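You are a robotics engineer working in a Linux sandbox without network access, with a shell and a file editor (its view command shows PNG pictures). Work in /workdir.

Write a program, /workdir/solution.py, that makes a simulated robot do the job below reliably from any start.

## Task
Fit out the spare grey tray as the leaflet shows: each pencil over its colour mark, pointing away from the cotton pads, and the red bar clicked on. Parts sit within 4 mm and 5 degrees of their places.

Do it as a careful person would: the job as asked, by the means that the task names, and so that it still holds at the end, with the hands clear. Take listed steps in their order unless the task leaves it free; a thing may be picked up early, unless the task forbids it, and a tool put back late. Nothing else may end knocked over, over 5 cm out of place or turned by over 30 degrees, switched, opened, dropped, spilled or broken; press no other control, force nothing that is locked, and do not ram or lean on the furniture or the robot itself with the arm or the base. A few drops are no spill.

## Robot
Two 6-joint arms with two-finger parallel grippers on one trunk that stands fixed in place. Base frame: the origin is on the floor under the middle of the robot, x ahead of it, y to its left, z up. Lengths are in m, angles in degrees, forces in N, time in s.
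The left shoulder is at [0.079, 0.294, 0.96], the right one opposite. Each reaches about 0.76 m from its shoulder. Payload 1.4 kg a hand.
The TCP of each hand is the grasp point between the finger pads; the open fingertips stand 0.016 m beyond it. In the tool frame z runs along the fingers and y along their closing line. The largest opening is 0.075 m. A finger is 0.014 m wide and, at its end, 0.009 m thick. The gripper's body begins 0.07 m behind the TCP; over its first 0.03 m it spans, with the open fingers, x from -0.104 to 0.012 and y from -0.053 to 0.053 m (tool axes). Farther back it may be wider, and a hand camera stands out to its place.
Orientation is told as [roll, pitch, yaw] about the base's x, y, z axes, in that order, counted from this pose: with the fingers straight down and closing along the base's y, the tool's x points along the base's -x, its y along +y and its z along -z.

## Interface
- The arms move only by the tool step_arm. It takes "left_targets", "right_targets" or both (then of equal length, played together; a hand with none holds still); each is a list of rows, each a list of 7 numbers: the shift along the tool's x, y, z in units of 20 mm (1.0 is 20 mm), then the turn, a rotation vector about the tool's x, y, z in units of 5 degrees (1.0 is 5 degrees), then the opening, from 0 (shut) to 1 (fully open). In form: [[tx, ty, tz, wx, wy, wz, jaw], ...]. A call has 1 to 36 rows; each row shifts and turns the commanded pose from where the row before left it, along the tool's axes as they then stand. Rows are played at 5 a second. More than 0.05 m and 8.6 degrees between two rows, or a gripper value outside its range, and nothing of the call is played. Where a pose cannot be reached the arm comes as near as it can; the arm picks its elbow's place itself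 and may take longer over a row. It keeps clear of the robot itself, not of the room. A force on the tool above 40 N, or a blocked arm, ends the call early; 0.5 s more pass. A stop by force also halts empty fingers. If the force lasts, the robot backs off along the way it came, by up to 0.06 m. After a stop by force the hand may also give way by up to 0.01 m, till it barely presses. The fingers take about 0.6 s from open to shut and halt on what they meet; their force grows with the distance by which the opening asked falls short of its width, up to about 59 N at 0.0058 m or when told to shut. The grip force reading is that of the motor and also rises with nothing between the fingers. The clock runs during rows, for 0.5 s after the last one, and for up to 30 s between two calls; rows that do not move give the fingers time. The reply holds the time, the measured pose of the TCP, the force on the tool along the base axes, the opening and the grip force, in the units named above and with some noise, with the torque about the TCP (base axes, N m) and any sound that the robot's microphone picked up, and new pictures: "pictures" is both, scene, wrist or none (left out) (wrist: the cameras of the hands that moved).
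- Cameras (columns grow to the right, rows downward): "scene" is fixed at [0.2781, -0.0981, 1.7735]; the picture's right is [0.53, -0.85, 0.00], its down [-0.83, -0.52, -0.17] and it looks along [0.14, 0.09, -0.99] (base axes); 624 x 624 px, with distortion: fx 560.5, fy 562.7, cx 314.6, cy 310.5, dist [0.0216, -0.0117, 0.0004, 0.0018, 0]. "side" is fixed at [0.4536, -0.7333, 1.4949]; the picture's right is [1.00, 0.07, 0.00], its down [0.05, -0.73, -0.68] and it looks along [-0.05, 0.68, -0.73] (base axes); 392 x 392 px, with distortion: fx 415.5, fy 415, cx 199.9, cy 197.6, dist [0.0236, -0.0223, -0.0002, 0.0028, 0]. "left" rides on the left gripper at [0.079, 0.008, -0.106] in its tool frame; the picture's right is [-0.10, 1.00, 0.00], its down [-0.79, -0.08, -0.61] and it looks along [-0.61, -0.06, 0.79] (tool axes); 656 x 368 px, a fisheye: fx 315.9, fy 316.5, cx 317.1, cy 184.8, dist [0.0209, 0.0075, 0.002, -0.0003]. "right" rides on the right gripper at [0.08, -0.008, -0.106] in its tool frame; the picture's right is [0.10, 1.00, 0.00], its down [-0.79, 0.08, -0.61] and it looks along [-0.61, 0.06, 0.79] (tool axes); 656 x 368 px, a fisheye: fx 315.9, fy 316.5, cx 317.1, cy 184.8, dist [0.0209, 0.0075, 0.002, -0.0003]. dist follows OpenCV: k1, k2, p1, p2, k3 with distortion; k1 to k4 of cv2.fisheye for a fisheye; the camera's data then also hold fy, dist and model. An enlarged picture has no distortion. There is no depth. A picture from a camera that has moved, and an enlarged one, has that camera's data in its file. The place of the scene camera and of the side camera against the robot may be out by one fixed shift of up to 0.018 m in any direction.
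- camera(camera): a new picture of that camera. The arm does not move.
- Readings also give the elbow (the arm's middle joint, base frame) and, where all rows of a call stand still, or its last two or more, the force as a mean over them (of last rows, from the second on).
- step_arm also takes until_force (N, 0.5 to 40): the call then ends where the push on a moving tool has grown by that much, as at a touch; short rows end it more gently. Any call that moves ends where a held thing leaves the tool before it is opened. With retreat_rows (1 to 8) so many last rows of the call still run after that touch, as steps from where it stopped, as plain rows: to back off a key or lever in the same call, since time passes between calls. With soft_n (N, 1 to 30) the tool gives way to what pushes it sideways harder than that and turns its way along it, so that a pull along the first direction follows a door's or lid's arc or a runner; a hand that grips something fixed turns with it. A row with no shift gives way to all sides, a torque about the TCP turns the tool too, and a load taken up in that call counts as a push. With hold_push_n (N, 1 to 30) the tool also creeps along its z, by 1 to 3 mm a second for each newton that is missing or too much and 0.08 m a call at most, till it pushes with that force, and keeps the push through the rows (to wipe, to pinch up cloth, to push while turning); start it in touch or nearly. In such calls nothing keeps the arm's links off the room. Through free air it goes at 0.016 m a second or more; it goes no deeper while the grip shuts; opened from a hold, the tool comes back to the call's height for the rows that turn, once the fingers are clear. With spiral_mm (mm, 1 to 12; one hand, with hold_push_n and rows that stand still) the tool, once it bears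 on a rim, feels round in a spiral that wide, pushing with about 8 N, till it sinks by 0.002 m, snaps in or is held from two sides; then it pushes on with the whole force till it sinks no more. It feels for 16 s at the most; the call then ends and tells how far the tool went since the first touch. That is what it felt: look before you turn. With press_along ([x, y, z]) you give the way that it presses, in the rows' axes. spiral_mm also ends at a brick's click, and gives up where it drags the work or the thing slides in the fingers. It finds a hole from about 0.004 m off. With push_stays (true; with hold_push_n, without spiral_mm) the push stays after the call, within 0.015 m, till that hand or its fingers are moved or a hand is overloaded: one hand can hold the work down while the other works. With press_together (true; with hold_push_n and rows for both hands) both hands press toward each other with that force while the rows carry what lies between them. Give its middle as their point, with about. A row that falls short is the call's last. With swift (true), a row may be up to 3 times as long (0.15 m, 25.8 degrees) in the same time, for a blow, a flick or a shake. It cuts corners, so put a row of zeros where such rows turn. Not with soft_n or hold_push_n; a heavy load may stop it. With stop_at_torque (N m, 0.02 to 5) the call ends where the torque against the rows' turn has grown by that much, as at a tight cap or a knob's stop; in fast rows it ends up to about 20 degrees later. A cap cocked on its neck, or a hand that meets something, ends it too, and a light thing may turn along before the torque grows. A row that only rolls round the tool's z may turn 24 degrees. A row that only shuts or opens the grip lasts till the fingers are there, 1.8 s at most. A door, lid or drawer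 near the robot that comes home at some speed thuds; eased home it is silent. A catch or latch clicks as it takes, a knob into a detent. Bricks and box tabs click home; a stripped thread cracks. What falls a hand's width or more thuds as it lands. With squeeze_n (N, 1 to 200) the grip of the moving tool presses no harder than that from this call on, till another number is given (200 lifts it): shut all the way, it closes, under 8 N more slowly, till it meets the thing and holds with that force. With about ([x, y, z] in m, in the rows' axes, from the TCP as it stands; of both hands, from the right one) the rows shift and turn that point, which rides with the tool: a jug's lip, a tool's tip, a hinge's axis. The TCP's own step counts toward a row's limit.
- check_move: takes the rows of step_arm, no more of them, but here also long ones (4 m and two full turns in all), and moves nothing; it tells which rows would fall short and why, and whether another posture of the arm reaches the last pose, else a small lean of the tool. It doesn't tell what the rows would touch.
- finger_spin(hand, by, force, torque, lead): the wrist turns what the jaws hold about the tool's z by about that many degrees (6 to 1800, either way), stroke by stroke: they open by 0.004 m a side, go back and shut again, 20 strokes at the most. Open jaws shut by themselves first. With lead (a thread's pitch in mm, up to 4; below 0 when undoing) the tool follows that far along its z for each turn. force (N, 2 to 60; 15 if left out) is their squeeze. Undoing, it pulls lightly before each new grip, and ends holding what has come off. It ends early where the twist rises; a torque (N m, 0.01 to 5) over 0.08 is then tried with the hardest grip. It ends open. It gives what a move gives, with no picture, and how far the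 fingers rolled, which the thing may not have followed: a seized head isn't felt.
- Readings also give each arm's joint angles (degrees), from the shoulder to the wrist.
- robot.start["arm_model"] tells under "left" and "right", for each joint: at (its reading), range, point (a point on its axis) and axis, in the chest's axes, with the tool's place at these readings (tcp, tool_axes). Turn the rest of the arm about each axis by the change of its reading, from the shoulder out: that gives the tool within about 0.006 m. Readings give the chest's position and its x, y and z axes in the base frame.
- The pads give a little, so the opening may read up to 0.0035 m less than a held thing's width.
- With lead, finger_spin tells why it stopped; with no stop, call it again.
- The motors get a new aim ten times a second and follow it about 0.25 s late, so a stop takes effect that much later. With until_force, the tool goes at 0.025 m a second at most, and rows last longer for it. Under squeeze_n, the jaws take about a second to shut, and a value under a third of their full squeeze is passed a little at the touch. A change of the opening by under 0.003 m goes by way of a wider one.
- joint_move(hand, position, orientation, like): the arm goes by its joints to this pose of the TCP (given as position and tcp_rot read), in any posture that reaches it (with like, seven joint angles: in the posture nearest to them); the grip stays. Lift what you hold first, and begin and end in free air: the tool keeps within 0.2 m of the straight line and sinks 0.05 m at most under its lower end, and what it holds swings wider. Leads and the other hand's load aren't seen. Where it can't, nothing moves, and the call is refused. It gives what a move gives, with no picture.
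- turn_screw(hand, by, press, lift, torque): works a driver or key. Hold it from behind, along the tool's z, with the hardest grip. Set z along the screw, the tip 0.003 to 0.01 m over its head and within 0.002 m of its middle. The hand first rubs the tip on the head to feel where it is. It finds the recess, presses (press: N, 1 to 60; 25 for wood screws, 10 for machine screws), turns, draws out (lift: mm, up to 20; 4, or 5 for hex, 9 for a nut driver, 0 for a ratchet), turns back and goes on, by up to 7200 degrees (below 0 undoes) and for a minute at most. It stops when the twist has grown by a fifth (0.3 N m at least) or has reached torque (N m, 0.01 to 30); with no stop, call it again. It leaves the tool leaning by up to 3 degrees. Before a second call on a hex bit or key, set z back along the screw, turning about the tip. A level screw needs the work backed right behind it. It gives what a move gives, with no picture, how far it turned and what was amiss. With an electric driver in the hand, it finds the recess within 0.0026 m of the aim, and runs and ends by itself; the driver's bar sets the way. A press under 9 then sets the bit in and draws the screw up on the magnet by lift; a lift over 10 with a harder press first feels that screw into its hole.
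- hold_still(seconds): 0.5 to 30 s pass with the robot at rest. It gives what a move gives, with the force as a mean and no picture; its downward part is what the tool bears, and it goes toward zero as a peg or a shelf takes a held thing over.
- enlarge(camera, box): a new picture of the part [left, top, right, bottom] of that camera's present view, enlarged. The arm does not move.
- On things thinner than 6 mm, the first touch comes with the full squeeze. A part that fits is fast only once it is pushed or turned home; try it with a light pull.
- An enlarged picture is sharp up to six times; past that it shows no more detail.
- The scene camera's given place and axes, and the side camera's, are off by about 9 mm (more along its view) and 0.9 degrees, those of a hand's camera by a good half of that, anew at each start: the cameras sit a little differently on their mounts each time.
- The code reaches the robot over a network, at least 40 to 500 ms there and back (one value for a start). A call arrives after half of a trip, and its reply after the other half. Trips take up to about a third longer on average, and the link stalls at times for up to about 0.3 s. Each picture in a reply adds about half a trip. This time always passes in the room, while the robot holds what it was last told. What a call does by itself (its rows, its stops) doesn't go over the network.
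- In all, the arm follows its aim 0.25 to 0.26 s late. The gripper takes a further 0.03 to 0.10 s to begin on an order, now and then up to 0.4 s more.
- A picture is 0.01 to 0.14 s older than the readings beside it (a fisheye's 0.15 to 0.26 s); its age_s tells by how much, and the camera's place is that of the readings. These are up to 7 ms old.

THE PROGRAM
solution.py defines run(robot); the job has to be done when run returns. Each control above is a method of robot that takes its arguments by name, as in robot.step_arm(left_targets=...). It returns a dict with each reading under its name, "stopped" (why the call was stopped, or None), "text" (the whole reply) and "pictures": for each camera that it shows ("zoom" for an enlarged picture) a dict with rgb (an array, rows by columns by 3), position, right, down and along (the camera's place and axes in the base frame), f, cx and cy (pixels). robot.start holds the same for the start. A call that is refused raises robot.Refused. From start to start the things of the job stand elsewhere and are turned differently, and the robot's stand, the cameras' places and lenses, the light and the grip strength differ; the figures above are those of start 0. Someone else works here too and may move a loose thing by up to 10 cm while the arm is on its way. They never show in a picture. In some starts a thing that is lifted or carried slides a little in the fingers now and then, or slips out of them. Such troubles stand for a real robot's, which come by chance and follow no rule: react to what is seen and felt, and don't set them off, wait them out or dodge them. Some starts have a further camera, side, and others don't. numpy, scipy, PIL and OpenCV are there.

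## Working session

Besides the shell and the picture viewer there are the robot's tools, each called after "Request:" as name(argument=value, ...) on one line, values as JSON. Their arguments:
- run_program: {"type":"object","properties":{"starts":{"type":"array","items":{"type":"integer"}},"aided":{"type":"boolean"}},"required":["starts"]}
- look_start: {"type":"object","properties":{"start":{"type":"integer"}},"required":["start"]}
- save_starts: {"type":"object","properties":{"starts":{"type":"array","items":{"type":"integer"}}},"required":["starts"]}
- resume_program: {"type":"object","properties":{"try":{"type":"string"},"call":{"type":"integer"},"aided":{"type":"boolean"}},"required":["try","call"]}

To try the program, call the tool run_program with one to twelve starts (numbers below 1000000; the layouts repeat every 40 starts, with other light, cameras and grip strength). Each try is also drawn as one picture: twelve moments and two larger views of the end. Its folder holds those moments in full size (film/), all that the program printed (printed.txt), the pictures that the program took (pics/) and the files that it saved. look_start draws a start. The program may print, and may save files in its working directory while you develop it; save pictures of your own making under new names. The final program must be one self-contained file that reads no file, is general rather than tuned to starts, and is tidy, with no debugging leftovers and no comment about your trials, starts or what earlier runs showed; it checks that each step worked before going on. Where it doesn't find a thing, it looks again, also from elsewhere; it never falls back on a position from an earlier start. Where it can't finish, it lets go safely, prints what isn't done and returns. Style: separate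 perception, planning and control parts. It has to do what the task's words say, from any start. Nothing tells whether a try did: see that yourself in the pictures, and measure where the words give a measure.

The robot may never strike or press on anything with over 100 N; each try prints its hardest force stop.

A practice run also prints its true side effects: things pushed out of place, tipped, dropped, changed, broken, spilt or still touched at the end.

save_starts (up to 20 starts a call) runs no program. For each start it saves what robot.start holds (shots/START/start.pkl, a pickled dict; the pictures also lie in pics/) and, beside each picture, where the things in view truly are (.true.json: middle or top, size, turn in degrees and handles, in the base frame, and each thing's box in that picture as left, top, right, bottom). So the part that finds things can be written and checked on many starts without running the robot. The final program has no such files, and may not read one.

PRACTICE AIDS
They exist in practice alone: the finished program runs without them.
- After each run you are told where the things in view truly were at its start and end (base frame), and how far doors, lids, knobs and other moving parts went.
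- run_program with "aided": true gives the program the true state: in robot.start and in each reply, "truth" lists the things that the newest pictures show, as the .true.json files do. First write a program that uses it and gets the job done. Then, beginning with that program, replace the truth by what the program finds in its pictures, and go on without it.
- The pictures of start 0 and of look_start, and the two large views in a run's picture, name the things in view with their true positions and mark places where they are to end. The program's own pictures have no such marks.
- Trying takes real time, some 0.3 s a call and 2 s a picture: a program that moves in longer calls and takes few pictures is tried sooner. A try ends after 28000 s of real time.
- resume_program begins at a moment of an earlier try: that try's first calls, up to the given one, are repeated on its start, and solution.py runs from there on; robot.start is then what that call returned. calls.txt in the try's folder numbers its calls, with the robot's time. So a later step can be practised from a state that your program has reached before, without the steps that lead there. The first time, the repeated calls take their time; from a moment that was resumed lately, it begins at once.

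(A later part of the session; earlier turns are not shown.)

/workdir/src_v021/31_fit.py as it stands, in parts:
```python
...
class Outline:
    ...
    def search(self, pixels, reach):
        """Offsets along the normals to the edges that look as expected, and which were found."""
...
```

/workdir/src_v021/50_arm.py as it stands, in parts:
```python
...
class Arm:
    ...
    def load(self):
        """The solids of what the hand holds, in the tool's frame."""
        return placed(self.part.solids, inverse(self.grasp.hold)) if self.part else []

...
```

```bash
cd /workdir && cat src/45_plan.py
```

```text
# ======================================================================
# Planning: grasps, ways to let go, and routes
#
# Each choice has a cost: nothing for an upright hand with room to spare, infinity if it cannot be.
# ======================================================================

Grasp = namedtuple("Grasp", "hand hold width cost face")
Pick = namedtuple("Pick", "cost grasp tool opening")
Put = namedtuple("Put", "cost place opening final")
Handover = namedtuple("Handover", "cost place grasp")
Touch = namedtuple("Touch", "cost hand tool")
CHEST = chest_solids()
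HOVER, DIP = 38.0, 7.0


def cheapest(options, refine, tries=14):
    """The best refined option, where `refine` can only add to an option's cost; None if none holds."""
    best = None
    for option in sorted(options, key=lambda o: o[0]):
        if option[0] >= (best.cost if best else np.inf) or tries == 0:
            break
        refined = refine(*option)
        if refined and refined.cost < np.inf:
            tries -= 1
            best = refined if best is None or refined.cost < best.cost else best
    return best


def margins(model, tool):
    """How far an arm stays from its joints' limits, its hand from the chest, and its elbow from straight."""
    based = model.in_base(tool)
    joints = model.kinematics.solve(based) - model.state[2]
    slack = model.kinematics.slack(joints)
    near_chest = slack >= 0 and based[0, 3] < 380
    return slack, clearance(CHEST, carry(based, np.vstack(hand_points(30)))).min() if near_chest else np.inf, joints[2]


def effort(model, tool, rise=HOVER):
    """The cost for an arm to hold its tool at a pose and straight above it."""
    worst = np.full(3, np.inf)
    for height in {rise, 0.0}:
        worst = np.minimum(worst, margins(model, shift(z=height) @ tool))
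        if worst[0] < 2.5 or worst[1] < 16:
            return np.inf
    return ((np.maximum([10, 38, 58] - worst, 0) / [5, 11, 16]) ** 2).sum()


def crowding(obstacles, tool, opening):
    """The cost of a hand's nearness to things."""
    fingers, body = hand_points(math.ceil(opening))
    room = np.r_[clearance(obstacles, carry(tool, fingers)), (clearance(obstacles, carry(tool, body)) - 5) / 3]
    if room.min() < 0.3:
        return np.inf
    return 3 * (np.maximum(1 - np.sort(room)[:12] / 3, 0) ** 2).mean() + max(1 - room.min() / 6, 0) ** 2


def pointing(spot, yaw, lean, distance):
    """The pose of a tool that points at a spot from a distance, leaning away from its camera's side."""
    return shift(*spot) @ turn(Z_AXIS, yaw) @ turn(Y_AXIS, -lean) @ DOWN @ shift(z=-distance)


def vantage(model, spot, yaws, distance):
    """A pose from which a hand's camera sees a spot, looking along one of `yaws` as nearly as it can."""
    options = [((swing / 30) ** 2 + ((lean - 10) / 20) ** 2 + (more / 40) ** 2,
                pointing(spot, yaw + swing, lean, distance + more))
               for yaw in yaws for swing in (0, -25, 25, -55, 55, -90, 90)
               for lean in (-15, 0, 10, 25, 40) for more in (0, 50, 110)]
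    best = cheapest(options, lambda cost, tool: Put(cost + effort(model, tool, 0.0), tool, None, False))
    return best and best.place


def backed_off(tool, distance):
    """A tool's pose, drawn back upward in the plane between its fingers."""
    return shift(*distance * unit(Z_AXIS - tool[2, 1] * tool[:3, 1])) @ tool


def outlook(model, tool):
    """The pose from which a hand has its last look at what it is to grip at a pose."""
    drawn_back = backed_off(tool, 22) @ shift(z=-24)
    return drawn_back if effort(model, drawn_back, 0.0) < np.inf else backed_off(tool, HOVER)


def dipped(part, place, hold, inset, height, tilt):
    """The tool's pose that tilts a wall over its place, with the nearer end's corner lowest.

    That corner is `inset` from where it is to end, and at `height`.
    """
    end = 1.0 if carry(hold, (0, 0, FINGERTIP))[0] > 0 else -1.0
    corner = (end * part.half[0], 0, -part.half[2])
    return place @ shift(-end * inset, 0, height - FLOOR_Z) @ pivot(corner, Y_AXIS, end * tilt) @ hold


def route(model, target, points, obstacles):
    """True poses that take a hand, whose shape with its load is `points`, clear of things to a pose."""
    def raised(t, height):
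        t = shift(z=max(0.0, height - carry(t, points)[:, 2].min())) @ t
        return shift(*max(0.0, min(height, 30) - margins(model, t)[1]) * model.base[:3, 0]) @ t

    start, ways = model.tool(), []
    for height in (-100, 45, 80, 120, 170, 230):
        top, end = raised(start, height), raised(target, height)
        first, last = model.joints_for(top), model.joints_for(end)
        count = int(max(np.abs(last - first).max() / 6.5, gap(top, end)[0] / 32, gap(top, end)[1] / 7)) + 1
        crossing = [raised(model.tool_at(q), height) for q in np.linspace(first, last, count + 1)[1:]]
        rising, sinking = between(start, top, 25, 7), between(end, target, 25, 7)
        room = min(clearance(obstacles, carry(t, points)).min() for t in [top] + crossing)
        slack, chest, _ = np.min([margins(model, t) for t in rising + crossing + sinking], 0)
        ways.append((min(room - 9 - min(count, 6), chest - 24, slack * 5), rising + crossing + sinking))
        if ways[-1][0] > 0:
            break
    return max(ways, key=lambda way: way[0])[1]


class Planner:
    """Ways to bring one part to its place: straight, by way of a free spot, or from hand to hand."""

    LEANS = (-30, -20, -10, 0, 10, 20, 28, 36, 46)
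    STOPOVER, HANDOVER = 5.0, 8.0

    def __init__(self, world, models, part):
        self.world, self.models, self.part = world, models, part
        self.obstacles = world.obstacles(part)

    def grasps(self, face):
        """Grasps by either hand that come down the z of `face` and close along its y."""
        part, points = self.part, carry(inverse(face), self.part.points)
        half = points[:, 0].max()
        for offset in (13.25 if part.kind == "pencil" else PITCH) * np.arange(-4, 5):
            if abs(offset) > half - 10:
                continue
            slab = points[np.abs(points[:, 0] - offset) < 6.9]
            top = slab[:, 2].max()
            across = slab[slab[:, 2] > top - part.bite, 1]
            for end, lean in itertools.product((0, 180), self.LEANS):
                corner = np.clip(lean / 5, -4.3, 4.3) * (-1 if end else 1) * (np.ptp(slab[:, 2]) < part.bite - 1)
                tip = (offset + corner, (across.min() + across.max()) / 2,
                       top - part.bite + 4 * abs(math.sin(math.radians(lean))))
                hold = face @ pointing(tip, end, lean, FINGERTIP)
                x, _, z = carry(inverse(hold) @ face, (half if end else -half, 0, 0))
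                unseen = min(max(10 - heading((z + 106, 79 - x)), 0) / 4, 1.7) ** 2
                cost = (lean / 20) ** 2 + 2.5 * (offset / half) ** 2 + unseen
                yield from (Grasp(hand, hold, np.ptp(across), cost, face) for hand in self.models)

    def rolled(self, grasp, degrees):
        """The turn, in the part's frame, that swings a hand sideways round what it grips."""
        centre = np.zeros(3) if self.part.kind == "pencil" else carry(grasp.hold, (0, 0, FINGERTIP - 4))
        return pivot(centre, grasp.face[:3, 0], degrees)

    def reachable_picks(self):
        """Grasps that an arm reaches where the part lies, each with a cost and the hand's roll."""
        part = self.part
        face = max((turn(X_AXIS, a) for a in (0, 90, 180, 270)), key=lambda f: (part.pose @ f)[2, 2])
        ease = 25 if part.kind == "pencil" else 14
        in_tray = np.all(np.abs(part.pose[:2, 3]) < TRAY_HALF)
        faces = [face, face @ turn(Z_AXIS, 90)] if 2 * part.half[0] < FULL_OPENING - 10 else [face]
        for grasp in itertools.chain(*map(self.grasps, faces)):
            for size in (0, 12, 21, 30) if part.kind == "block" else (0, 12, 21, 30, 38):
                efforts = {roll: effort(self.models[grasp.hand], part.pose @ self.rolled(grasp, roll) @ grasp.hold)
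                           for roll in {size, -size}}
                yield from ((grasp.cost + cost + (roll / ease) ** 2, grasp, roll)
                            for roll, cost in efforts.items() if cost < np.inf)
                if min(efforts.values()) < 0.3 and not in_tray:
                    break

    def roomy_pick(self, cost, grasp, roll):
        """A pick with its depth and its opening fitted to what lies around."""
        part, picks = self.part, []
        itself = placed(part.solids, part.pose)
        span = grasp.width + 8 * abs(math.sin(math.radians(roll))) * (part.kind != "pencil")
        most = part.bite - (5.6 if part.kind == "pencil" else 4.3) + 3 * abs(grasp.hold[:3, 2] @ grasp.face[:3, 0])
        for rise in np.linspace(0, most, int(most / 1.3) + 2):
            lifted = grasp._replace(hold=shift(*rise * grasp.face[:3, 2]) @ grasp.hold, cost=grasp.cost + 2.5 * rise / part.bite)
            tool = part.pose @ self.rolled(grasp, roll) @ lifted.hold
            shut = crowding(self.obstacles, tool, grasp.width)
            for spare, tight in ((16, 0.0), (10, 0.6), (6, 2.0)) if shut < np.inf else ():
                opening = min(span + spare, FULL_OPENING)
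                crowded = max(shut, crowding(self.obstacles + itself, tool, opening))
                picks.append(Pick(cost + lifted.cost - grasp.cost + tight + crowded, lifted, tool, opening))
                if crowded < shut + 0.3:
                    break
            if picks and shut < 0.4 and picks[-1].cost < np.inf:
                break
        return min(picks, key=lambda p: p.cost, default=None)

    def seats(self, grasp):
        """Poses at or just over the part's place in which a grasp may let go of it, with their costs."""
        part, model = self.part, self.models[grasp.hand]
        pencil = part.kind == "pencil"
        for twin, roll in itertools.product(part.twins, (0, 14, -14, 26, -26) if pencil else (0,)):
            seat = part.goal @ twin @ turn(X_AXIS, roll)
            if (seat @ grasp.hold)[2, 2] < -0.65 and abs(grasp.hold[0, 1]) < 0.5:
                cost = effort(model, seat @ grasp.hold) + (roll / 25) ** 2
                if part.kind == "wall" and cost < np.inf:
                    cost = max(cost, effort(model, dipped(part, seat, grasp.hold, 3, RIM_Z, DIP), 0.0))
                if cost < np.inf:
                    yield cost, seat

    def ending(self, grasp):
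        """How a grasp best lets go of the part at its place; None if it cannot."""
        pencil = self.part.kind == "pencil"
        opening = grasp.width + (4.0 if pencil else 7.0)
        offsets = list(itertools.product((0, 2, -2), (0, 2.5, 5, 8, 11, 15)) if pencil
                       else itertools.product((0,), (0, 1.5, 3, 5)))
        options = [(cost + 0.4 * abs(aside) + 0.15 * lift, shift(aside, 0, lift) @ seat)
                   for cost, seat in self.seats(grasp) for aside, lift in offsets]
        return cheapest(options, lambda cost, place: Put(
            cost + crowding(self.obstacles, place @ grasp.hold, opening), place, opening, True), 5)

    def finishers(self):
        """Good grasps for the last leg, of each hand and from each end, with the cost of that leg."""
        groups = {}
        for grasp in self.grasps(np.eye(4)):
            cost = grasp.cost + min((cost for cost, _ in self.seats(grasp)), default=np.inf)
            key = grasp.hand, grasp.hold[0, 0] > 0, np.sign(round(carry(grasp.hold, (0, 0, FINGERTIP))[0] / 40))
            groups.setdefault(key, []).append((cost, grasp))
        best = [option for options in groups.values() for option in sorted(options, key=lambda o: o[0])[:2]]
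        endings = [(grasp, self.ending(grasp)) for cost, grasp in best if cost < np.inf]
        return [grasp._replace(cost=grasp.cost + ending.cost) for grasp, ending in endings if ending]

    def free_spots(self):
        """Level poses on the board, with their costs, at which there is room for the part."""
        part, cell = self.part, 4.0
        taken = np.ones((int(np.ptp(BOARD_X) / cell) + 2, int(np.ptp(BOARD_Y) / cell) + 2), np.uint8)
        taken[1:-1, 1:-1] = 0
        corner = np.array([BOARD_X[0], BOARD_Y[0]]) - cell / 2
        for solid in self.world.solids(part):
            if solid.corners[:, 2].max() > 1:
                cv2.fillConvexPoly(taken, cv2.convexHull(np.int32((solid.corners[:, :2] - corner) / cell + 0.5)[:, ::-1].copy()), 1)
        room = ndimage.distance_transform_edt(1 - taken) * cell
        outline = np.array(list(itertools.product(np.linspace(-1, 1, 13), (-1, 1), (0,)))) * part.half
        spots = []
        for x, y, yaw in itertools.product(range(*BOARD_X, 25), range(*BOARD_Y, 25), range(0, 360, 30)):
            spot = shift(x, y) @ turn(Z_AXIS, yaw)
            least = ndimage.map_coordinates(room, ((carry(spot, outline)[:, :2] - corner) / cell).T, order=0).min()
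            if least > 10:
                spots.append(((max(30 - least, 0) / 15) ** 2, spot))
        return spots[::len(spots) // 400 + 1]

    def laid_out(self, face):
        """The part's poses on the free spots when the z of `face` points up, with their costs."""
        lie = shift(z=-carry(inverse(face), self.part.points)[:, 2].min()) @ inverse(face)
        return [(cost, spot @ lie) for cost, spot in self.free_spots]

    def stopovers(self):
        """Free spots from which some finisher reaches the part, with the cost of all that follows."""
        last_legs = sorted(self.finishers, key=lambda grasp: grasp.cost)
        options = []
        for cost, spot in self.laid_out(np.eye(4)):
            best = np.inf
            for grasp in last_legs:
                if grasp.cost < best:
                    best = min(best, grasp.cost + effort(self.models[grasp.hand], spot @ grasp.hold))
            options.append((self.STOPOVER + cost + best, spot))
        return options

    def set_down(self, grasp, options):
        """The best of some spots for a grasp to leave the part on; None if it reaches none."""
        def refine(cost, spot):
            tool, opening = spot @ grasp.hold, grasp.width + 8
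            cost += effort(self.models[grasp.hand], tool) if tool[2, 2] < -0.65 else np.inf
            if cost < np.inf:
                lifted = shift(z=max(0.0, 1.0 - carry(tool, hand_points(math.ceil(opening))[0])[:, 2].min()))
                return Put(cost + crowding(self.obstacles, lifted @ tool, opening), lifted @ spot, opening, False)
            return None
        return cheapest(options, refine, 6)

    def aside(self, grasp):
        """Where a grasp lays the part down when it cannot go on: on a free spot, else right below."""
        face = min((turn(X_AXIS, a) for a in (0, 90, 180, 270)), key=lambda f: f[:3, 2] @ grasp.hold[:3, 2])
        here = self.models[grasp.hand].tool() @ inverse(grasp.hold)
        options = [(cost + gap(here, spot)[0] / 200, spot) for cost, spot in self.laid_out(face)]
        return self.set_down(grasp, options) or Put(0.0, self.world.resting(self.part, levelled(here)), grasp.width + 8, False)

    def meeting(self, cost, giver, taker):
        """Where two hands best meet to pass the part between their grasps; None if they cannot."""
        fingers, body = hand_points(math.ceil(taker.width + 24))
        others = placed(sum(hand_solids(giver.width + 12), []), giver.hold)
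        room = min(clearance(others, carry(taker.hold, points)).min() - margin
                   for points, margin in ((fingers, 7), (body, 9)))
        if room < 0:
            return None
        down = giver.hold[:3, 2] + taker.hold[:3, 2]
        roll = math.degrees(math.atan2(-down[1], -down[2]) if np.hypot(*down[1:]) > 0.3 else math.pi / 2)
        options = []
        for yaw, more in itertools.product(range(0, 360, 20), (0, -20, 20, 180)):
            rotation = turn(Z_AXIS, yaw) @ turn(X_AXIS, roll + more)
            ways = [(self.models[g.hand].in_base(rotation @ g.hold)[1:3, 2] * (1 if g.hand == "right" else -1, -1))
                    for g in (giver, taker)]
            if np.all(np.array(ways) > (0.3, -0.15)):
                options += [(cost + (max(8 - room, 0) / 8) ** 2 + (wrap(more, 180) / 30) ** 2 + abs(y) / 200,
                             shift(*carry(self.models[giver.hand].base, (x, y, BOARD_HEIGHT + 95))) @ rotation)
                            for x, y in itertools.product((350, 410), (0, -90, 90))]

        def refine(cost, place):
            tools = [(self.models[g.hand], place @ g.hold @ shift(z=back)) for g in (giver, taker) for back in (0, -45)]
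            for model, tool in tools:
                cost += effort(model, tool, 0.0) / 2 if cost < np.inf else 0
            if cost < np.inf:
                cost += sum(crowding(self.obstacles, tool, FULL_OPENING) for _, tool in tools)
            return Handover(cost, place, taker)
        return cheapest(options, refine, 4)

    def onward(self, grasp, keep=None):
        """What best follows once a grasp holds the part: a Put or a Handover; None if nothing can.

        The free spot of `keep`, to which the hand is already on its way, is kept if it will do.
        """
        part = self.part
        if isinstance(keep, Put) and not keep.final:
            return self.set_down(grasp, [(0.0, keep.place)]) or self.onward(grasp)
        ways = [self.ending(grasp)]
        if ways[0] is None or (ways[0].cost > self.STOPOVER and keep is None):
            if abs(grasp.hold[1, 2]) < 0.7 and any((twin @ grasp.hold)[2, 2] < -0.65 for twin in part.twins):
                ways.append(self.set_down(grasp, self.stopovers))
            else:
                options = [(self.HANDOVER + taker.cost, grasp, taker._replace(hold=twin @ taker.hold))
                           for taker in self.finishers for twin in part.twins if taker.hand != grasp.hand]
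                ways.append(cheapest(options, self.meeting, 3))
        return min((way for way in ways if way), key=lambda way: way.cost, default=None)

    def touch(self):
        """How a hand sets its fingertips on the middle of the part's top; None if none can."""
        top = carry(self.part.pose, (0, 0, self.part.half[2]))
        options = [((lean / 20) ** 2, hand, pointing(top, heading(self.part.pose[:3, 0]) + end, lean, FINGERTIP))
                   for hand in self.models for end in (0, 180) for lean in self.LEANS]
        return cheapest(options, lambda cost, hand, tool: Touch(cost + effort(self.models[hand], tool), hand, tool))

    def plan(self, keep=None):
        """The pick that begins the best whole way; None if there is none.

        A pick like `keep`, for which the hand is already on its way, is preferred; one tried before is not.
        """
        def bonus(grasp):
            alike = [other and other.hand == grasp.hand and max(gap(other.hold, grasp.hold)) < 9
                     for other in [keep] + self.part.tried]
            return 2.0 * (keep is not None and not alike[0]) + 1.5 * sum(alike[1:])

        def refine(_, cost, grasp, roll):
            pick = self.roomy_pick(cost, grasp, roll)
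            onward = pick and pick.cost < np.inf and self.onward(pick.grasp)
            return pick._replace(cost=pick.cost + onward.cost) if onward else None

        options, detour = [], self.STOPOVER if self.part.pose[2, 2] > 0.7 else self.HANDOVER
        for cost, grasp, roll in self.reachable_picks():
            rest = min((cost for cost, _ in self.seats(grasp)), default=np.inf)
            options.append((cost + bonus(grasp) + min(rest, detour), cost + bonus(grasp), grasp, roll))
        return cheapest(options, refine, 8)
```

```bash
cd /workdir && cat > dev/p1.py <<'E'
import re,sys,glob,numpy as np
V=r'\(([-\d. ]+)\)'
def v(s): return np.array([float(x) for x in s.split()])
rows=[]; trk=[]; inp=[]
for d in sorted(sum([glob.glob('runs/%s_start*'%r) for r in sys.argv[1:]],[])):
    hand=None; st=None
    for l in open(d+'/out.txt'):
        m=re.search(r'track (\w+) pencil sh.*TRUE-est '+V,l)
        if m: trk.append((d[5:],m[1],v(m[2])[1]))
        m=re.search(r'in_hand (\w+) pencil sh.* d '+V+'.*TRUE-est '+V,l)
        if m: st=dict(c=m[1],dh=v(m[2])[0],h=v(m[3])[1],err=0,cr=None,low=None,open=False); continue
        if st is None: continue
        m=re.search(r'lower '+V,l)
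        if m: st['low']=v(m[1])
        m=re.search(r'creep '+V,l)
        if m and not st['open']: st['cr']=v(m[1])
        if ' jaw ' in l: st['open']=True
        m=re.search(r'in_place (\w+) pencil sh.* d '+V+'.*TRUE-est '+V,l)
        if m and m[1]==st['c'] and st['low'] is not None and abs(st['low'][1])<5 and abs(st['low'][0])<6:
            y=-v(m[2])[0]+v(m[3])[1]; aim=-st['low'][0]
            rows.append((d[5:],st['c'],st['dh'],st['h'],st['cr'][1],aim,st['low'][2],y,v(m[3])[1],y-aim-st['h']-st['cr'][1])); st=None
a=np.array([r[2:] for r in rows])
for r in rows:
    if abs(r[7]-r[5])>2.4 or abs(r[9])>1.8: print('%-12s %-9s dh %5.1f handerr %5.1f arm %5.1f aim %5.1f lift %4.1f true %5.1f seenerr %5.1f drop %5.1f'%r)
np.set_printoptions(precision=2,suppress=True)
a[:,5]-=a[:,3]
print(len(a),'cols dh handerr arm aim lift true-aim seenerr drop'); print(a.mean(0)); print(a.std(0))
for c in 'pink purple blue turquoise green yellow orange red'.split():
    k=[r[1]==c for r in rows]; t=[x[2] for x in trk if x[1]==c]; print(c,a[k].mean(0)[[1,2,4,5,6,7]],a[k].std(0)[[1,2,5,6,7]],'track %.2f %.2f'%(np.mean(t),np.std(t)))
E
python dev/p1.py 022; grep -n "PENCIL_Y\|RIM_Z =\|RIM_Z," src/20_model.py | head -5; grep -n -A12 "def pencil_solids" src/20_model.py; grep -n -A22 "def tray_solids" src/20_model.py
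```

```text
022_start1   turquoise dh   1.8 handerr  -0.3 arm   0.3 aim  -0.0 lift  8.0 true  -2.0 seenerr  -1.6 drop  -2.0
022_start10  red       dh  -2.4 handerr  -3.7 arm   0.7 aim   4.5 lift 15.0 true   2.0 seenerr  -1.0 drop   0.5
022_start14  blue      dh   0.3 handerr   0.2 arm   2.7 aim  -4.0 lift 11.0 true   1.0 seenerr  -0.1 drop   2.1
022_start3   blue      dh  -0.1 handerr   2.2 arm   0.6 aim  -4.0 lift  8.0 true  -1.0 seenerr   0.9 drop   0.2
022_start3   turquoise dh   0.9 handerr   1.9 arm   0.4 aim  -0.0 lift  8.0 true   4.0 seenerr   1.9 drop   1.7
022_start5   red       dh  -1.6 handerr  -1.9 arm   0.5 aim   4.5 lift 15.0 true   2.0 seenerr  -1.6 drop  -1.1
022_start7   red       dh  -2.7 handerr   0.2 arm  -0.8 aim   4.5 lift 15.0 true   2.0 seenerr   1.4 drop  -1.9
022_start8   red       dh  -0.1 handerr   1.7 arm   0.7 aim   4.5 lift 15.0 true   7.0 seenerr   4.5 drop   0.1
022_start9   pink      dh  -1.8 handerr   0.8 arm   0.7 aim  -0.0 lift 11.0 true   3.0 seenerr   1.0 drop   1.5
022_start9   purple    dh  -0.6 handerr   0.9 arm   0.9 aim  -0.0 lift  5.0 true   4.0 seenerr   0.7 drop   2.2
022_start9   yellow    dh   0.9 handerr   0.7 arm  -0.6 aim  -0.0 lift  8.0 true   2.0 seenerr   0.1 drop   1.9
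022_start9   red       dh  -0.2 handerr  -1.1 arm  -2.7 aim   4.5 lift 15.0 true   0.0 seenerr  -1.2 drop  -0.7
77 cols dh handerr arm aim lift true-aim seenerr drop
[-0.2   0.22  0.03  0.01 10.98  0.46  0.37  0.21]
[1.04 1.08 0.85 2.11 3.43 1.7  1.23 0.92]
pink [-0.3   0.32 14.2   0.9   0.5   0.88] [1.   0.58 1.22 0.88 0.44] track 0.39 0.95
purple [0.29 0.08 8.3  0.8  0.3  0.43] [0.93 0.53 1.66 1.12 0.79] track 0.36 1.01
blue [ 0.3   0.35  9.5   1.1  -0.19  0.45] [0.91 1.11 1.92 1.49 0.98] track 0.10 0.74
turquoise [ 0.99 -0.45  9.85  0.3   0.28 -0.24] [0.91 0.79 1.95 1.28 1.13] track -0.44 1.26
green [ 0.58  0.05  9.7   0.7  -0.02  0.07] [1.08 0.55 1.1  0.76 0.69] track 0.64 0.95
yellow [ 0.12 -0.32 10.33  0.11  0.82  0.31] [0.66 0.76 1.45 0.97 0.93] track -0.36 1.20
orange [ 0.18  0.26 11.33  0.44  0.79  0.01] [0.77 0.79 0.96 0.84 0.8 ] track -0.18 0.64
red [-0.47 -0.06 15.   -0.83  0.62 -0.31] [1.49 1.09 2.16 1.76 0.76] track 0.04 0.76
27:FLOOR_Z, RIM_Z = 4.1, 30.0
30:DIVIDER_Y, REST_Y, BAR_Y, PENCIL_Y = 38.5, (-5.0, -105.0), -55.0, -58.0
113:def pencil_solids(colour):
114-    r = PENCIL_RADIUS
115-    return [rod(0, PAINT, (0, 0), (r, r), colour, 16),
116-            rod(0, (PAINT[1], 81), (0, 0), (r, 1.6), "cedar", 8),
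117-            rod(0, (81, 87.3), (0, 0), (1.6, 0.3), colour, 8)]
118-
119-
120-def rest_solids():
121-    return notched((-66.3, 66.3), [mark_x(c) for c in COLOURS], 6.9, (-8.8, 8.8), (-3, 3), "rest")
122-
123-
124-def bar_solids():
125-    solids = [box((-73.5, 73.5), (-7, 7), (-3.1, -0.6), "bar"),
72:def tray_solids():
73-    wx, wy = TRAY_HALF
74-    solids = [box((-wx, wx), (-wy, wy), (0, FLOOR_Z), "floor", False)]
75-    for colour in COLOURS:
76-        x = (mark_x(colour) - 4, mark_x(colour) + 4)
77-        solids.append(box(x, (-146, -122), (FLOOR_Z, FLOOR_Z + 0.1), colour))
78-        solids.append(box(x, (-wy, -wy + 0.3), (5, 27), colour))
79-    for s in (-1, 1):
80-        solids.append(box((s * wx, s * (wx + 2.1)), (-149, 149), (0, 28.5), "wall"))
81-        solids.append(box((-65, 65), (s * wy, s * (wy + 2)), (0, 28.5), "wall"))
82-        solids.append(rod(1, (-149, 149), (s * 68.65, 28.9), (1.3, 1.3), "rim"))
83-        solids.append(rod(0, (-65, 65), (s * 152.6, 28.9), (1.3, 1.3), "rim"))
84-        for t in (-1, 1):
85-            solids.append(box((s * 65, s * 70.3), (t * 149, t * 154.3), (0, 30.3), UNKNOWN, False))
86-            solids.append(box((s * 69, s * 73), (BAR_Y + t * 7.7, BAR_Y + t * 10.7), (16, 30), UNKNOWN, False))
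87-        for y, half, top in ((DIVIDER_Y, 5, 28), (REST_Y[0], 6.4, 20), (REST_Y[1], 6.4, 20)):
88-            solids.append(box((s * 62, s * wx), (y - half, y + half), (0, top), UNKNOWN, False))
89-    ribs = [((x - 1.5, x + 1.5), (52, 142)) for x in (-2.5, 1.9, 53.1)]
90-    ribs += [((-60, -10), (y - 1.5, y + 1.5)) for y in (61, 91.7, 105.3, 135.7)]
91-    return solids + [box(x, y, (0, 10), UNKNOWN, False) for x, y in ribs]
92-
93-
94-def surroundings():
```

```bash
cd /workdir && python - <<'E'
import json,glob
j=json.load(open(glob.glob('shots/1/pics/*scene*.true.json')[0]))
t=j if isinstance(j,list) else j.get('things',j)
print(type(j), list(j.keys()) if isinstance(j,dict) else '')
for x in t:
    if 'carmine' in x['name'] or 'tray' in x['name'] or 'board' in x['name']: print(x)
E
cat src/33_find.py
```

```text
<class 'dict'> ['time_s', 'things']
{'name': 'tray divider', 'centre': [0.581, 0.075, 0.761], 'size': [0.003, 0.133, 0.026], 'yaw': -90.0, 'tilt': 0, 'foot_top_z': [0.748, 0.774], 'box': [338, 208, 399, 254]}
{'name': 'carmine studio pencil', 'centre': [0.472, 0.23, 0.767], 'size': [0.175, 0.007, 0.007], 'yaw': -90.0, 'tilt': 0, 'foot_top_z': [0.763, 0.771], 'box': [250, 171, 297, 234]}
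{'name': 'pencil project board', 'centre': [0.491, -0.01, 0.754], 'size': [0.68, 0.34, 0.029], 'yaw': -90.0, 'tilt': 0, 'foot_top_z': [0.74, 0.769], 'box': [173, 109, 554, 523]}
def chroma(tones):
    """The hue and saturation of log colours as a point in a plane; grey lies at its origin."""
    r, g, b = np.moveaxis(np.exp(tones - TONES["table"]), -1, 0)
    return np.stack([(r - g) * 2.1, (r + g - 2 * b) * 1.2], -1) / (r + g + b)[..., None]


def likeness(tones, expected, shading=0.0):
    """How well log colours match (0 to 1) a colour that may be up to `shading` darker."""
    wanted = chroma(expected)
    error, vivid = chroma(tones) - wanted, np.linalg.norm(wanted, axis=-1)
    radial = (error * unit(wanted)).sum(-1)
    aside = (error ** 2).sum(-1) - radial ** 2
    light = np.log(np.exp(tones).sum(-1) / np.exp(expected).sum(-1))
    light = light - np.clip(light, -shading, 0)
    return np.exp(-0.5 * (aside / (0.05 + 0.08 * vivid) ** 2 + (radial / (0.06 + 0.25 * vivid)) ** 2
                          + (light / (0.14 + 0.3 * vivid)) ** 2))


def render(solids, eye, rays):
    """What rays meet: its expected log colour, its range, and whether its colour is known."""
    index, ranges, normals = cast(solids, eye, rays)
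    names = np.array([s.material for s in solids] + [UNKNOWN])[index]
    known = names != UNKNOWN
    expected = np.zeros((len(names), 3))
    if known.any():
        expected[known] = tone_of(names[known], normals[known])
    return expected, ranges, known


def paint_end(view, part, t, scenery, tint, side):
    """Where a pencil's paint ends, near the blunt end (`side` -1) or the point (1) of a pose.

    Gives how far along the pencil that is from where it is expected, the variance of this, and
    how much more what follows looks like bare wood than like the scenery; None if it does not show.
    """
    step, eye = 0.5, view.pose[:3, 3]
    outward = np.arange(-30, 32, step)
    local_eye = carry(inverse(t), eye)
    facing = unit(local_eye * [0, 1, 1])
    line = ((PAINT[1] if side > 0 else PAINT[0] - 0.8) + side * outward)[:, None] * X_AXIS + PENCIL_RADIUS * facing
    points = carry(t, line + np.array([0, -1.3, 1.3])[:, None, None] * np.cross(X_AXIS, facing))
    pixels = view.project(points)
    tones = view.sample(pixels).mean(0) - tint
    behind, ranges, known = render(scenery, eye, unit(points[0] - eye))
    shown = view.shows(pixels[0]) & (ranges > np.linalg.norm(points[0] - eye, axis=1) - 1)
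    hues, nominal = chroma(tones), chroma(TONES[part.material])
    painted = shown & (outward < 0) & (np.linalg.norm(hues - nominal, axis=1) < 0.5 * np.linalg.norm(nominal))
    if painted.sum() < 8:
        return None
    foreign = np.linalg.norm(hues - np.median(hues[painted], 0), axis=1) / np.linalg.norm(nominal)
    foreign = ndimage.uniform_filter1d(np.minimum(foreign, 0.7) * shown, 7)
    rise = np.roll(foreign, -4) - np.roll(ndimage.maximum_filter1d(foreign, 51, origin=25), 4)
    rise[~ndimage.binary_erosion(shown, iterations=7)] = 0
    k = rise.argmax()
    if rise[k] < 0.2:
        return None
    bare = np.flatnonzero(shown & (np.abs(outward - outward[k] - 4.5) < 3))
    wood = likeness(tones[bare], TONES["cedar"], 0.4) - np.where(known, likeness(tones, behind, 0.25), 0.4)[bare]
    slant = (local_eye - line[k]) @ X_AXIS / ((local_eye - line[k]) @ facing)
    pixel = step / np.linalg.norm(pixels[0, k + 1] - pixels[0, k])
    return side * outward[k], 0.2 + pixel ** 2 + 2 * slant ** 2, wood.mean()


def along_paint(view, part, t, scenery, tint):
    """The motion along a pencil, and end for end, that brings a pose to where its paint shows; None if unseen."""
    ends = {side: paint_end(view, part, t, scenery, tint, side) for side in (-1, 1)}
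    rows = [(side, *end) for side, end in ends.items() if end]
    if not rows:
        return None
    sides, slides, variances, wood = np.transpose(rows)
    slide = np.average(slides, weights=1 / variances) if np.ptp(slides) < 8 else slides[variances.argmin()]
    return shift(slide + sum(PAINT)) @ turn(Z_AXIS, 180) if sides @ wood < -0.45 else shift(slide)


class Evidence:
    """Weighs the colours that a view shows around a spot for and against a body lying there."""

    def __init__(self, view, scenery, solids, body_pose):
        self.eye = view.pose[:3, 3]
        corners = np.vstack([s.corners for s in solids])
        half = np.abs(corners).max(0)
        half[1:] = half[1:].max()
        grid = np.array(list(itertools.product(np.linspace(-1, 1, 9), (-1, 1), (-1, 1))))
        outline = view.project(carry(body_pose, grid * (half + [25, 12, 12])))
        region = np.zeros(view.size[::-1], np.uint8)
        cv2.fillConvexPoly(region, cv2.convexHull(np.int32(outline.clip(-3000, 3000))), 1)
        stride = int(math.sqrt(region.sum() / 5000)) + 1
        pixels = np.argwhere(region[::stride, ::stride])[:, ::-1] * float(stride)
        pixels = pixels[view.shows(pixels)]
        self.rays = view.rays(pixels)
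        self.tones = view.tone[np.int32(pixels[:, 1]), np.int32(pixels[:, 0])]
        expected, self.ranges, known = render(scenery, self.eye, self.rays)
        ground = known & ~np.isfinite(cast(placed(solids, body_pose), self.eye, self.rays)[1])
        self.tint = np.median((self.tones - expected)[ground], 0) if ground.sum() > 20 else np.zeros(3)
        self.tones = self.tones - self.tint
        self.without = np.where(known, likeness(self.tones, expected, 0.25), 0.4)

    def gain(self, solids, body_pose):
        """How much better the colours are explained with the body: in all, and per pixel of it."""
        expected, ranges, known = render(placed(solids, body_pose), self.eye, self.rays)
        shown = known & (ranges < self.ranges + 1)
        gains = (likeness(self.tones, expected + 0.1, 0.3) - self.without)[shown]
        return gains.sum(), gains.sum() / (len(gains) + 5)


class Sighting:
    """A part's pose fitted in a view, with how well the picture bears it out.

    With `ranging` off, the picture is not trusted for the part's distance from the camera.
    A sighting is `clear`, `likely`, `ruled_out`, or none of these where the picture shows too little.
    """

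    def __init__(self, view, part, guess, covariance, scenery, evidence, ranging):
        values, vectors = np.linalg.eigh(covariance)
        spread = vectors * np.sqrt(values.clip(1e-6))
        eye = carry(inverse(guess), view.pose[:3, 3])
        away = np.zeros(6)
        if not ranging:
            seen = Outline(view, part.solids, guess, scenery).points
            away[:3] = 4 * unit(unit(seen - eye).sum(0))
        reach = min(22.0, 3 + 6 * view.focal[0] / np.linalg.norm(eye))
        fit = Fit([view], part.solids, guess, np.column_stack([spread, away]), scenery, reach)
        self.pose, self.share, self.covariance = guess @ nudge(spread @ fit.state[:6]), fit.share, covariance
        self.gain, self.mean_gain = evidence.gain(part.solids, fit.pose)
        self.merit = max(self.gain, 0.1) * self.share ** 2 * (1 + 0.15 * guess[2, 2])
        self.clear = fit.count > 25 and self.share > 0.75
        self.likely = fit.count > (2 if self.mean_gain > 0.4 else 12) and self.share > (0.45 if self.mean_gain > 0.12 else 0.62)
        self.ruled_out = not self.likely and (self.mean_gain < -0.15 or fit.missed > 6 and self.share < 0.4)


def sight(view, part, guesses, scenery, loyal=True, ranging=True):
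    """The best sighting of a part out of some guesses, each a pose and its covariance.

    When `loyal`, a likely sighting from the first guess gives way only to a clearly better one.
    """
    evidence = Evidence(view, scenery, part.solids, guesses[0][0])
    first, *others = (Sighting(view, part, *guess, scenery, evidence, ranging) for guess in guesses)
    if loyal and first.likely:
        others = [s for s in others if s.gain > 1.1 * max(first.gain, 10) and s.merit > 1.15 * first.merit]
    best = max([first] + others, key=lambda s: s.merit)
    if part.kind == "pencil":
        motion = along_paint(view, part, best.pose, scenery, evidence.tint)
        best.clear = False
        if motion is not None:
            pinned = np.diag([0.05, 1, 1, 1, 1, 1]) @ adjoint(pose(motion[:3, :3]))
            best = Sighting(view, part, best.pose @ motion, pinned @ best.covariance @ pinned.T, scenery, evidence, ranging)
    return best


class Survey:
    """The work area as some views from one place show it, searched for parts by their colours."""

    CELL, HEIGHT = 1.5, 6.0

    def __init__(self, views, world, blinds=()):
        self.views, self.world, self.blinds = views, world, list(blinds)
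        self.xs, self.ys = np.arange(*WORK_X, self.CELL), np.arange(*WORK_Y, self.CELL)
        self.tones = np.zeros((len(self.ys), len(self.xs), 3), np.float32)
        self.shown = np.zeros(self.tones.shape[:2], bool)
        for view in sorted(views, key=lambda v: v.focal[0]):
            tones, shown = overhead(view, np.eye(4), self.xs, self.ys, self.HEIGHT, silhouette(view, self.blinds))
            self.tones[shown] = tones[shown]
            self.shown |= shown
        solids = world.solids()
        index = self._paint(solids)
        names = np.array([s.material for s in solids] + [UNKNOWN])[index]
        error = self.tones - np.array([TONES.get(s.material, TONES["wall"]) for s in solids])[index]
        ground = self.shown & np.isin(names, GROUNDS)
        if ground.any():
            cast_off = np.median(error[ground], 0)
            light = (error - cast_off).mean(2)
            ground &= np.abs(error - cast_off - light[..., None]).max(2) < 0.08
            field = np.zeros_like(light)
            for limit in (0.5, 0.2):
                weight = np.float32(ground & (np.abs(light - field) < limit))
                field = cv2.blur(weight * light, (75, 75)) / (cv2.blur(weight, (75, 75)) + 0.02)
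            self.tones -= np.float32(cast_off + field[..., None])

    def _paint(self, solids):
        """Which solid covers each cell, as seen from the camera (-1: none)."""
        eye = self.views[0].pose[:3, 3]
        index = np.full(self.shown.shape, -1, np.int32)
        for i in np.argsort([s.corners[:, 2].max() for s in solids]):
            offsets = solids[i].corners - eye
            flat = eye[:2] + offsets[:, :2] * (self.HEIGHT - eye[2]) / np.minimum(offsets[:, 2:], -5)
            cells = np.int32((flat - [self.xs[0], self.ys[0]]) / self.CELL * 4).clip(-30000, 30000)
            cv2.fillConvexPoly(index, cv2.convexHull(cells), int(i), shift=2)
        return index

    def lines(self, part, count):
        """Level poses along which the part's colour shows, likeliest first."""
        solids = self.world.solids(part)
        index = self._paint(solids)
        expected = np.array([TONES.get(s.material, TONES["wall"]) for s in solids] + [np.zeros(3)])[index]
        plain = np.array([s.material in GROUNDS for s in solids] + [False])[index]
        behind = np.where(plain, likeness(self.tones, expected, 0.1), likeness(self.tones, expected, 0.6))
        pale = part.material in ("pads", "divider")
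        own = likeness(self.tones, TONES[part.material] + 0.05, 0.1 if pale else 0.55)
        colour = np.float32(self.shown * own ** 2 / (own + behind + 0.02))
        length, narrow, wide = 2 * part.half[0], 2 * part.half[1:].min(), 2 * part.half[1:].max()
        inner = (length * 0.95, wide * 0.9 if pale or part.kind == "block" else narrow)
        sizes = [tuple(int(v / self.CELL / 2) * 2 + 1 for v in size)
                 for size in (inner, (length + 12, wide + 14), (length + 24, wide + 26))]
        hollow = np.prod(sizes[1]) / np.prod(sizes[2])
        side = int(np.hypot(*colour.shape))
        peaks = []
        for yaw in np.arange(0, 180, 2.0 if length > 100 else 5.0):
            warp = cv2.getRotationMatrix2D((colour.shape[1] / 2, colour.shape[0] / 2), yaw, 1)
            warp[:, 2] += (side - np.array(colour.shape[::-1])) / 2
            turned = cv2.warpAffine(colour, warp, (side, side))
            body, near, far = (cv2.blur(turned, size) for size in sizes)
            score = body - (far - hollow * near) / (1 - hollow)
            for _ in range(2):
                _, best, _, spot = cv2.minMaxLoc(score)
                cv2.circle(score, spot, int(20 / self.CELL), -1, -1)
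                cell = cv2.invertAffineTransform(warp) @ [*spot, 1]
                peaks.append((best, cell * self.CELL + [self.xs[0], self.ys[0]], yaw))
        chosen = []
        for score, spot, yaw in sorted(peaks, key=lambda p: -p[0]):
            offsets = [np.abs((spot - c[:2, 3]) @ c[:2, :2]) for c in chosen]
            if score > 0.15 and all(x > length / 2 or y > wide / 2 + 8 for x, y in offsets):
                chosen.append(shift(*spot, self.HEIGHT) @ turn(Z_AXIS, yaw))
        return chosen[:count]

    def best_view(self, t):
        def merit(view):
            pixel = view.project(t[:3, 3])
            return min(np.r_[pixel, view.size - pixel].min(), 110) * math.sqrt(view.focal[0])
        return max(self.views, key=merit)

    def examine(self, part, guesses):
        """The best fit of a part out of some level poses that it may lie in."""
        return sight(self.best_view(guesses[0]), part, [self.world.lying(part, level) for level in guesses],
                     self.world.solids(part) + self.blinds, loyal=False)

    def along(self, part, line):
        """Level poses in which a part would show its colour along a line."""
        eye = self.views[0].pose[:3, 3]
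        guesses = []
        for lie in part.lies():
            level = line @ lie
            height = self.world.resting(part, level)[2, 3]
            level[:3, 3] = eye + (line[:3, 3] - eye) * (height - eye[2]) / (self.HEIGHT - eye[2])
            guesses.append(level @ shift(9.0 if part.kind == "pencil" else 0.0))
        return guesses

    def in_store(self, part):
        """The part's pose if it lies in the rack or stands in its holder."""
        if part.kind == "pencil":
            rows = np.abs(self.ys - RACK_Y) < 70
            own = likeness(self.tones[rows], TONES[part.material] + 0.05, 0.55) * self.shown[rows]
            eye = self.views[0].pose[:3, 3]
            seen_at = eye[0] + (RACK_X - eye[0]) * (self.HEIGHT - eye[2]) / (RACK_Z - eye[2])
            x = RACK_X[np.interp(seen_at, self.xs, ndimage.uniform_filter1d(own.mean(0), 3)).argmax()]
            sighting = self.examine(part, [shift(x, RACK_Y) @ turn(Z_AXIS, a) for a in (-90, 90)])
            return sighting if sighting.share > 0.7 and sighting.mean_gain > 0.25 else None
        if part.material == "divider":
            sighting = self.examine(part, [shift(*DIVIDER_STAND)])
            return sighting if sighting.likely else None
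        return None

    def find(self, part):
        """The part's likeliest pose; None if nothing looks enough like it."""
        sightings = []
        for line in self.lines(part, 3):
            sighting = self.examine(part, self.along(part, line))
            if sighting.share > 0.45 and sighting.mean_gain > 0.17:
                sightings.append(sighting)
                if sighting.share > 0.75 and sighting.mean_gain > 0.25:
                    break
        return max(sightings, key=lambda s: s.share * s.mean_gain, default=None)
```

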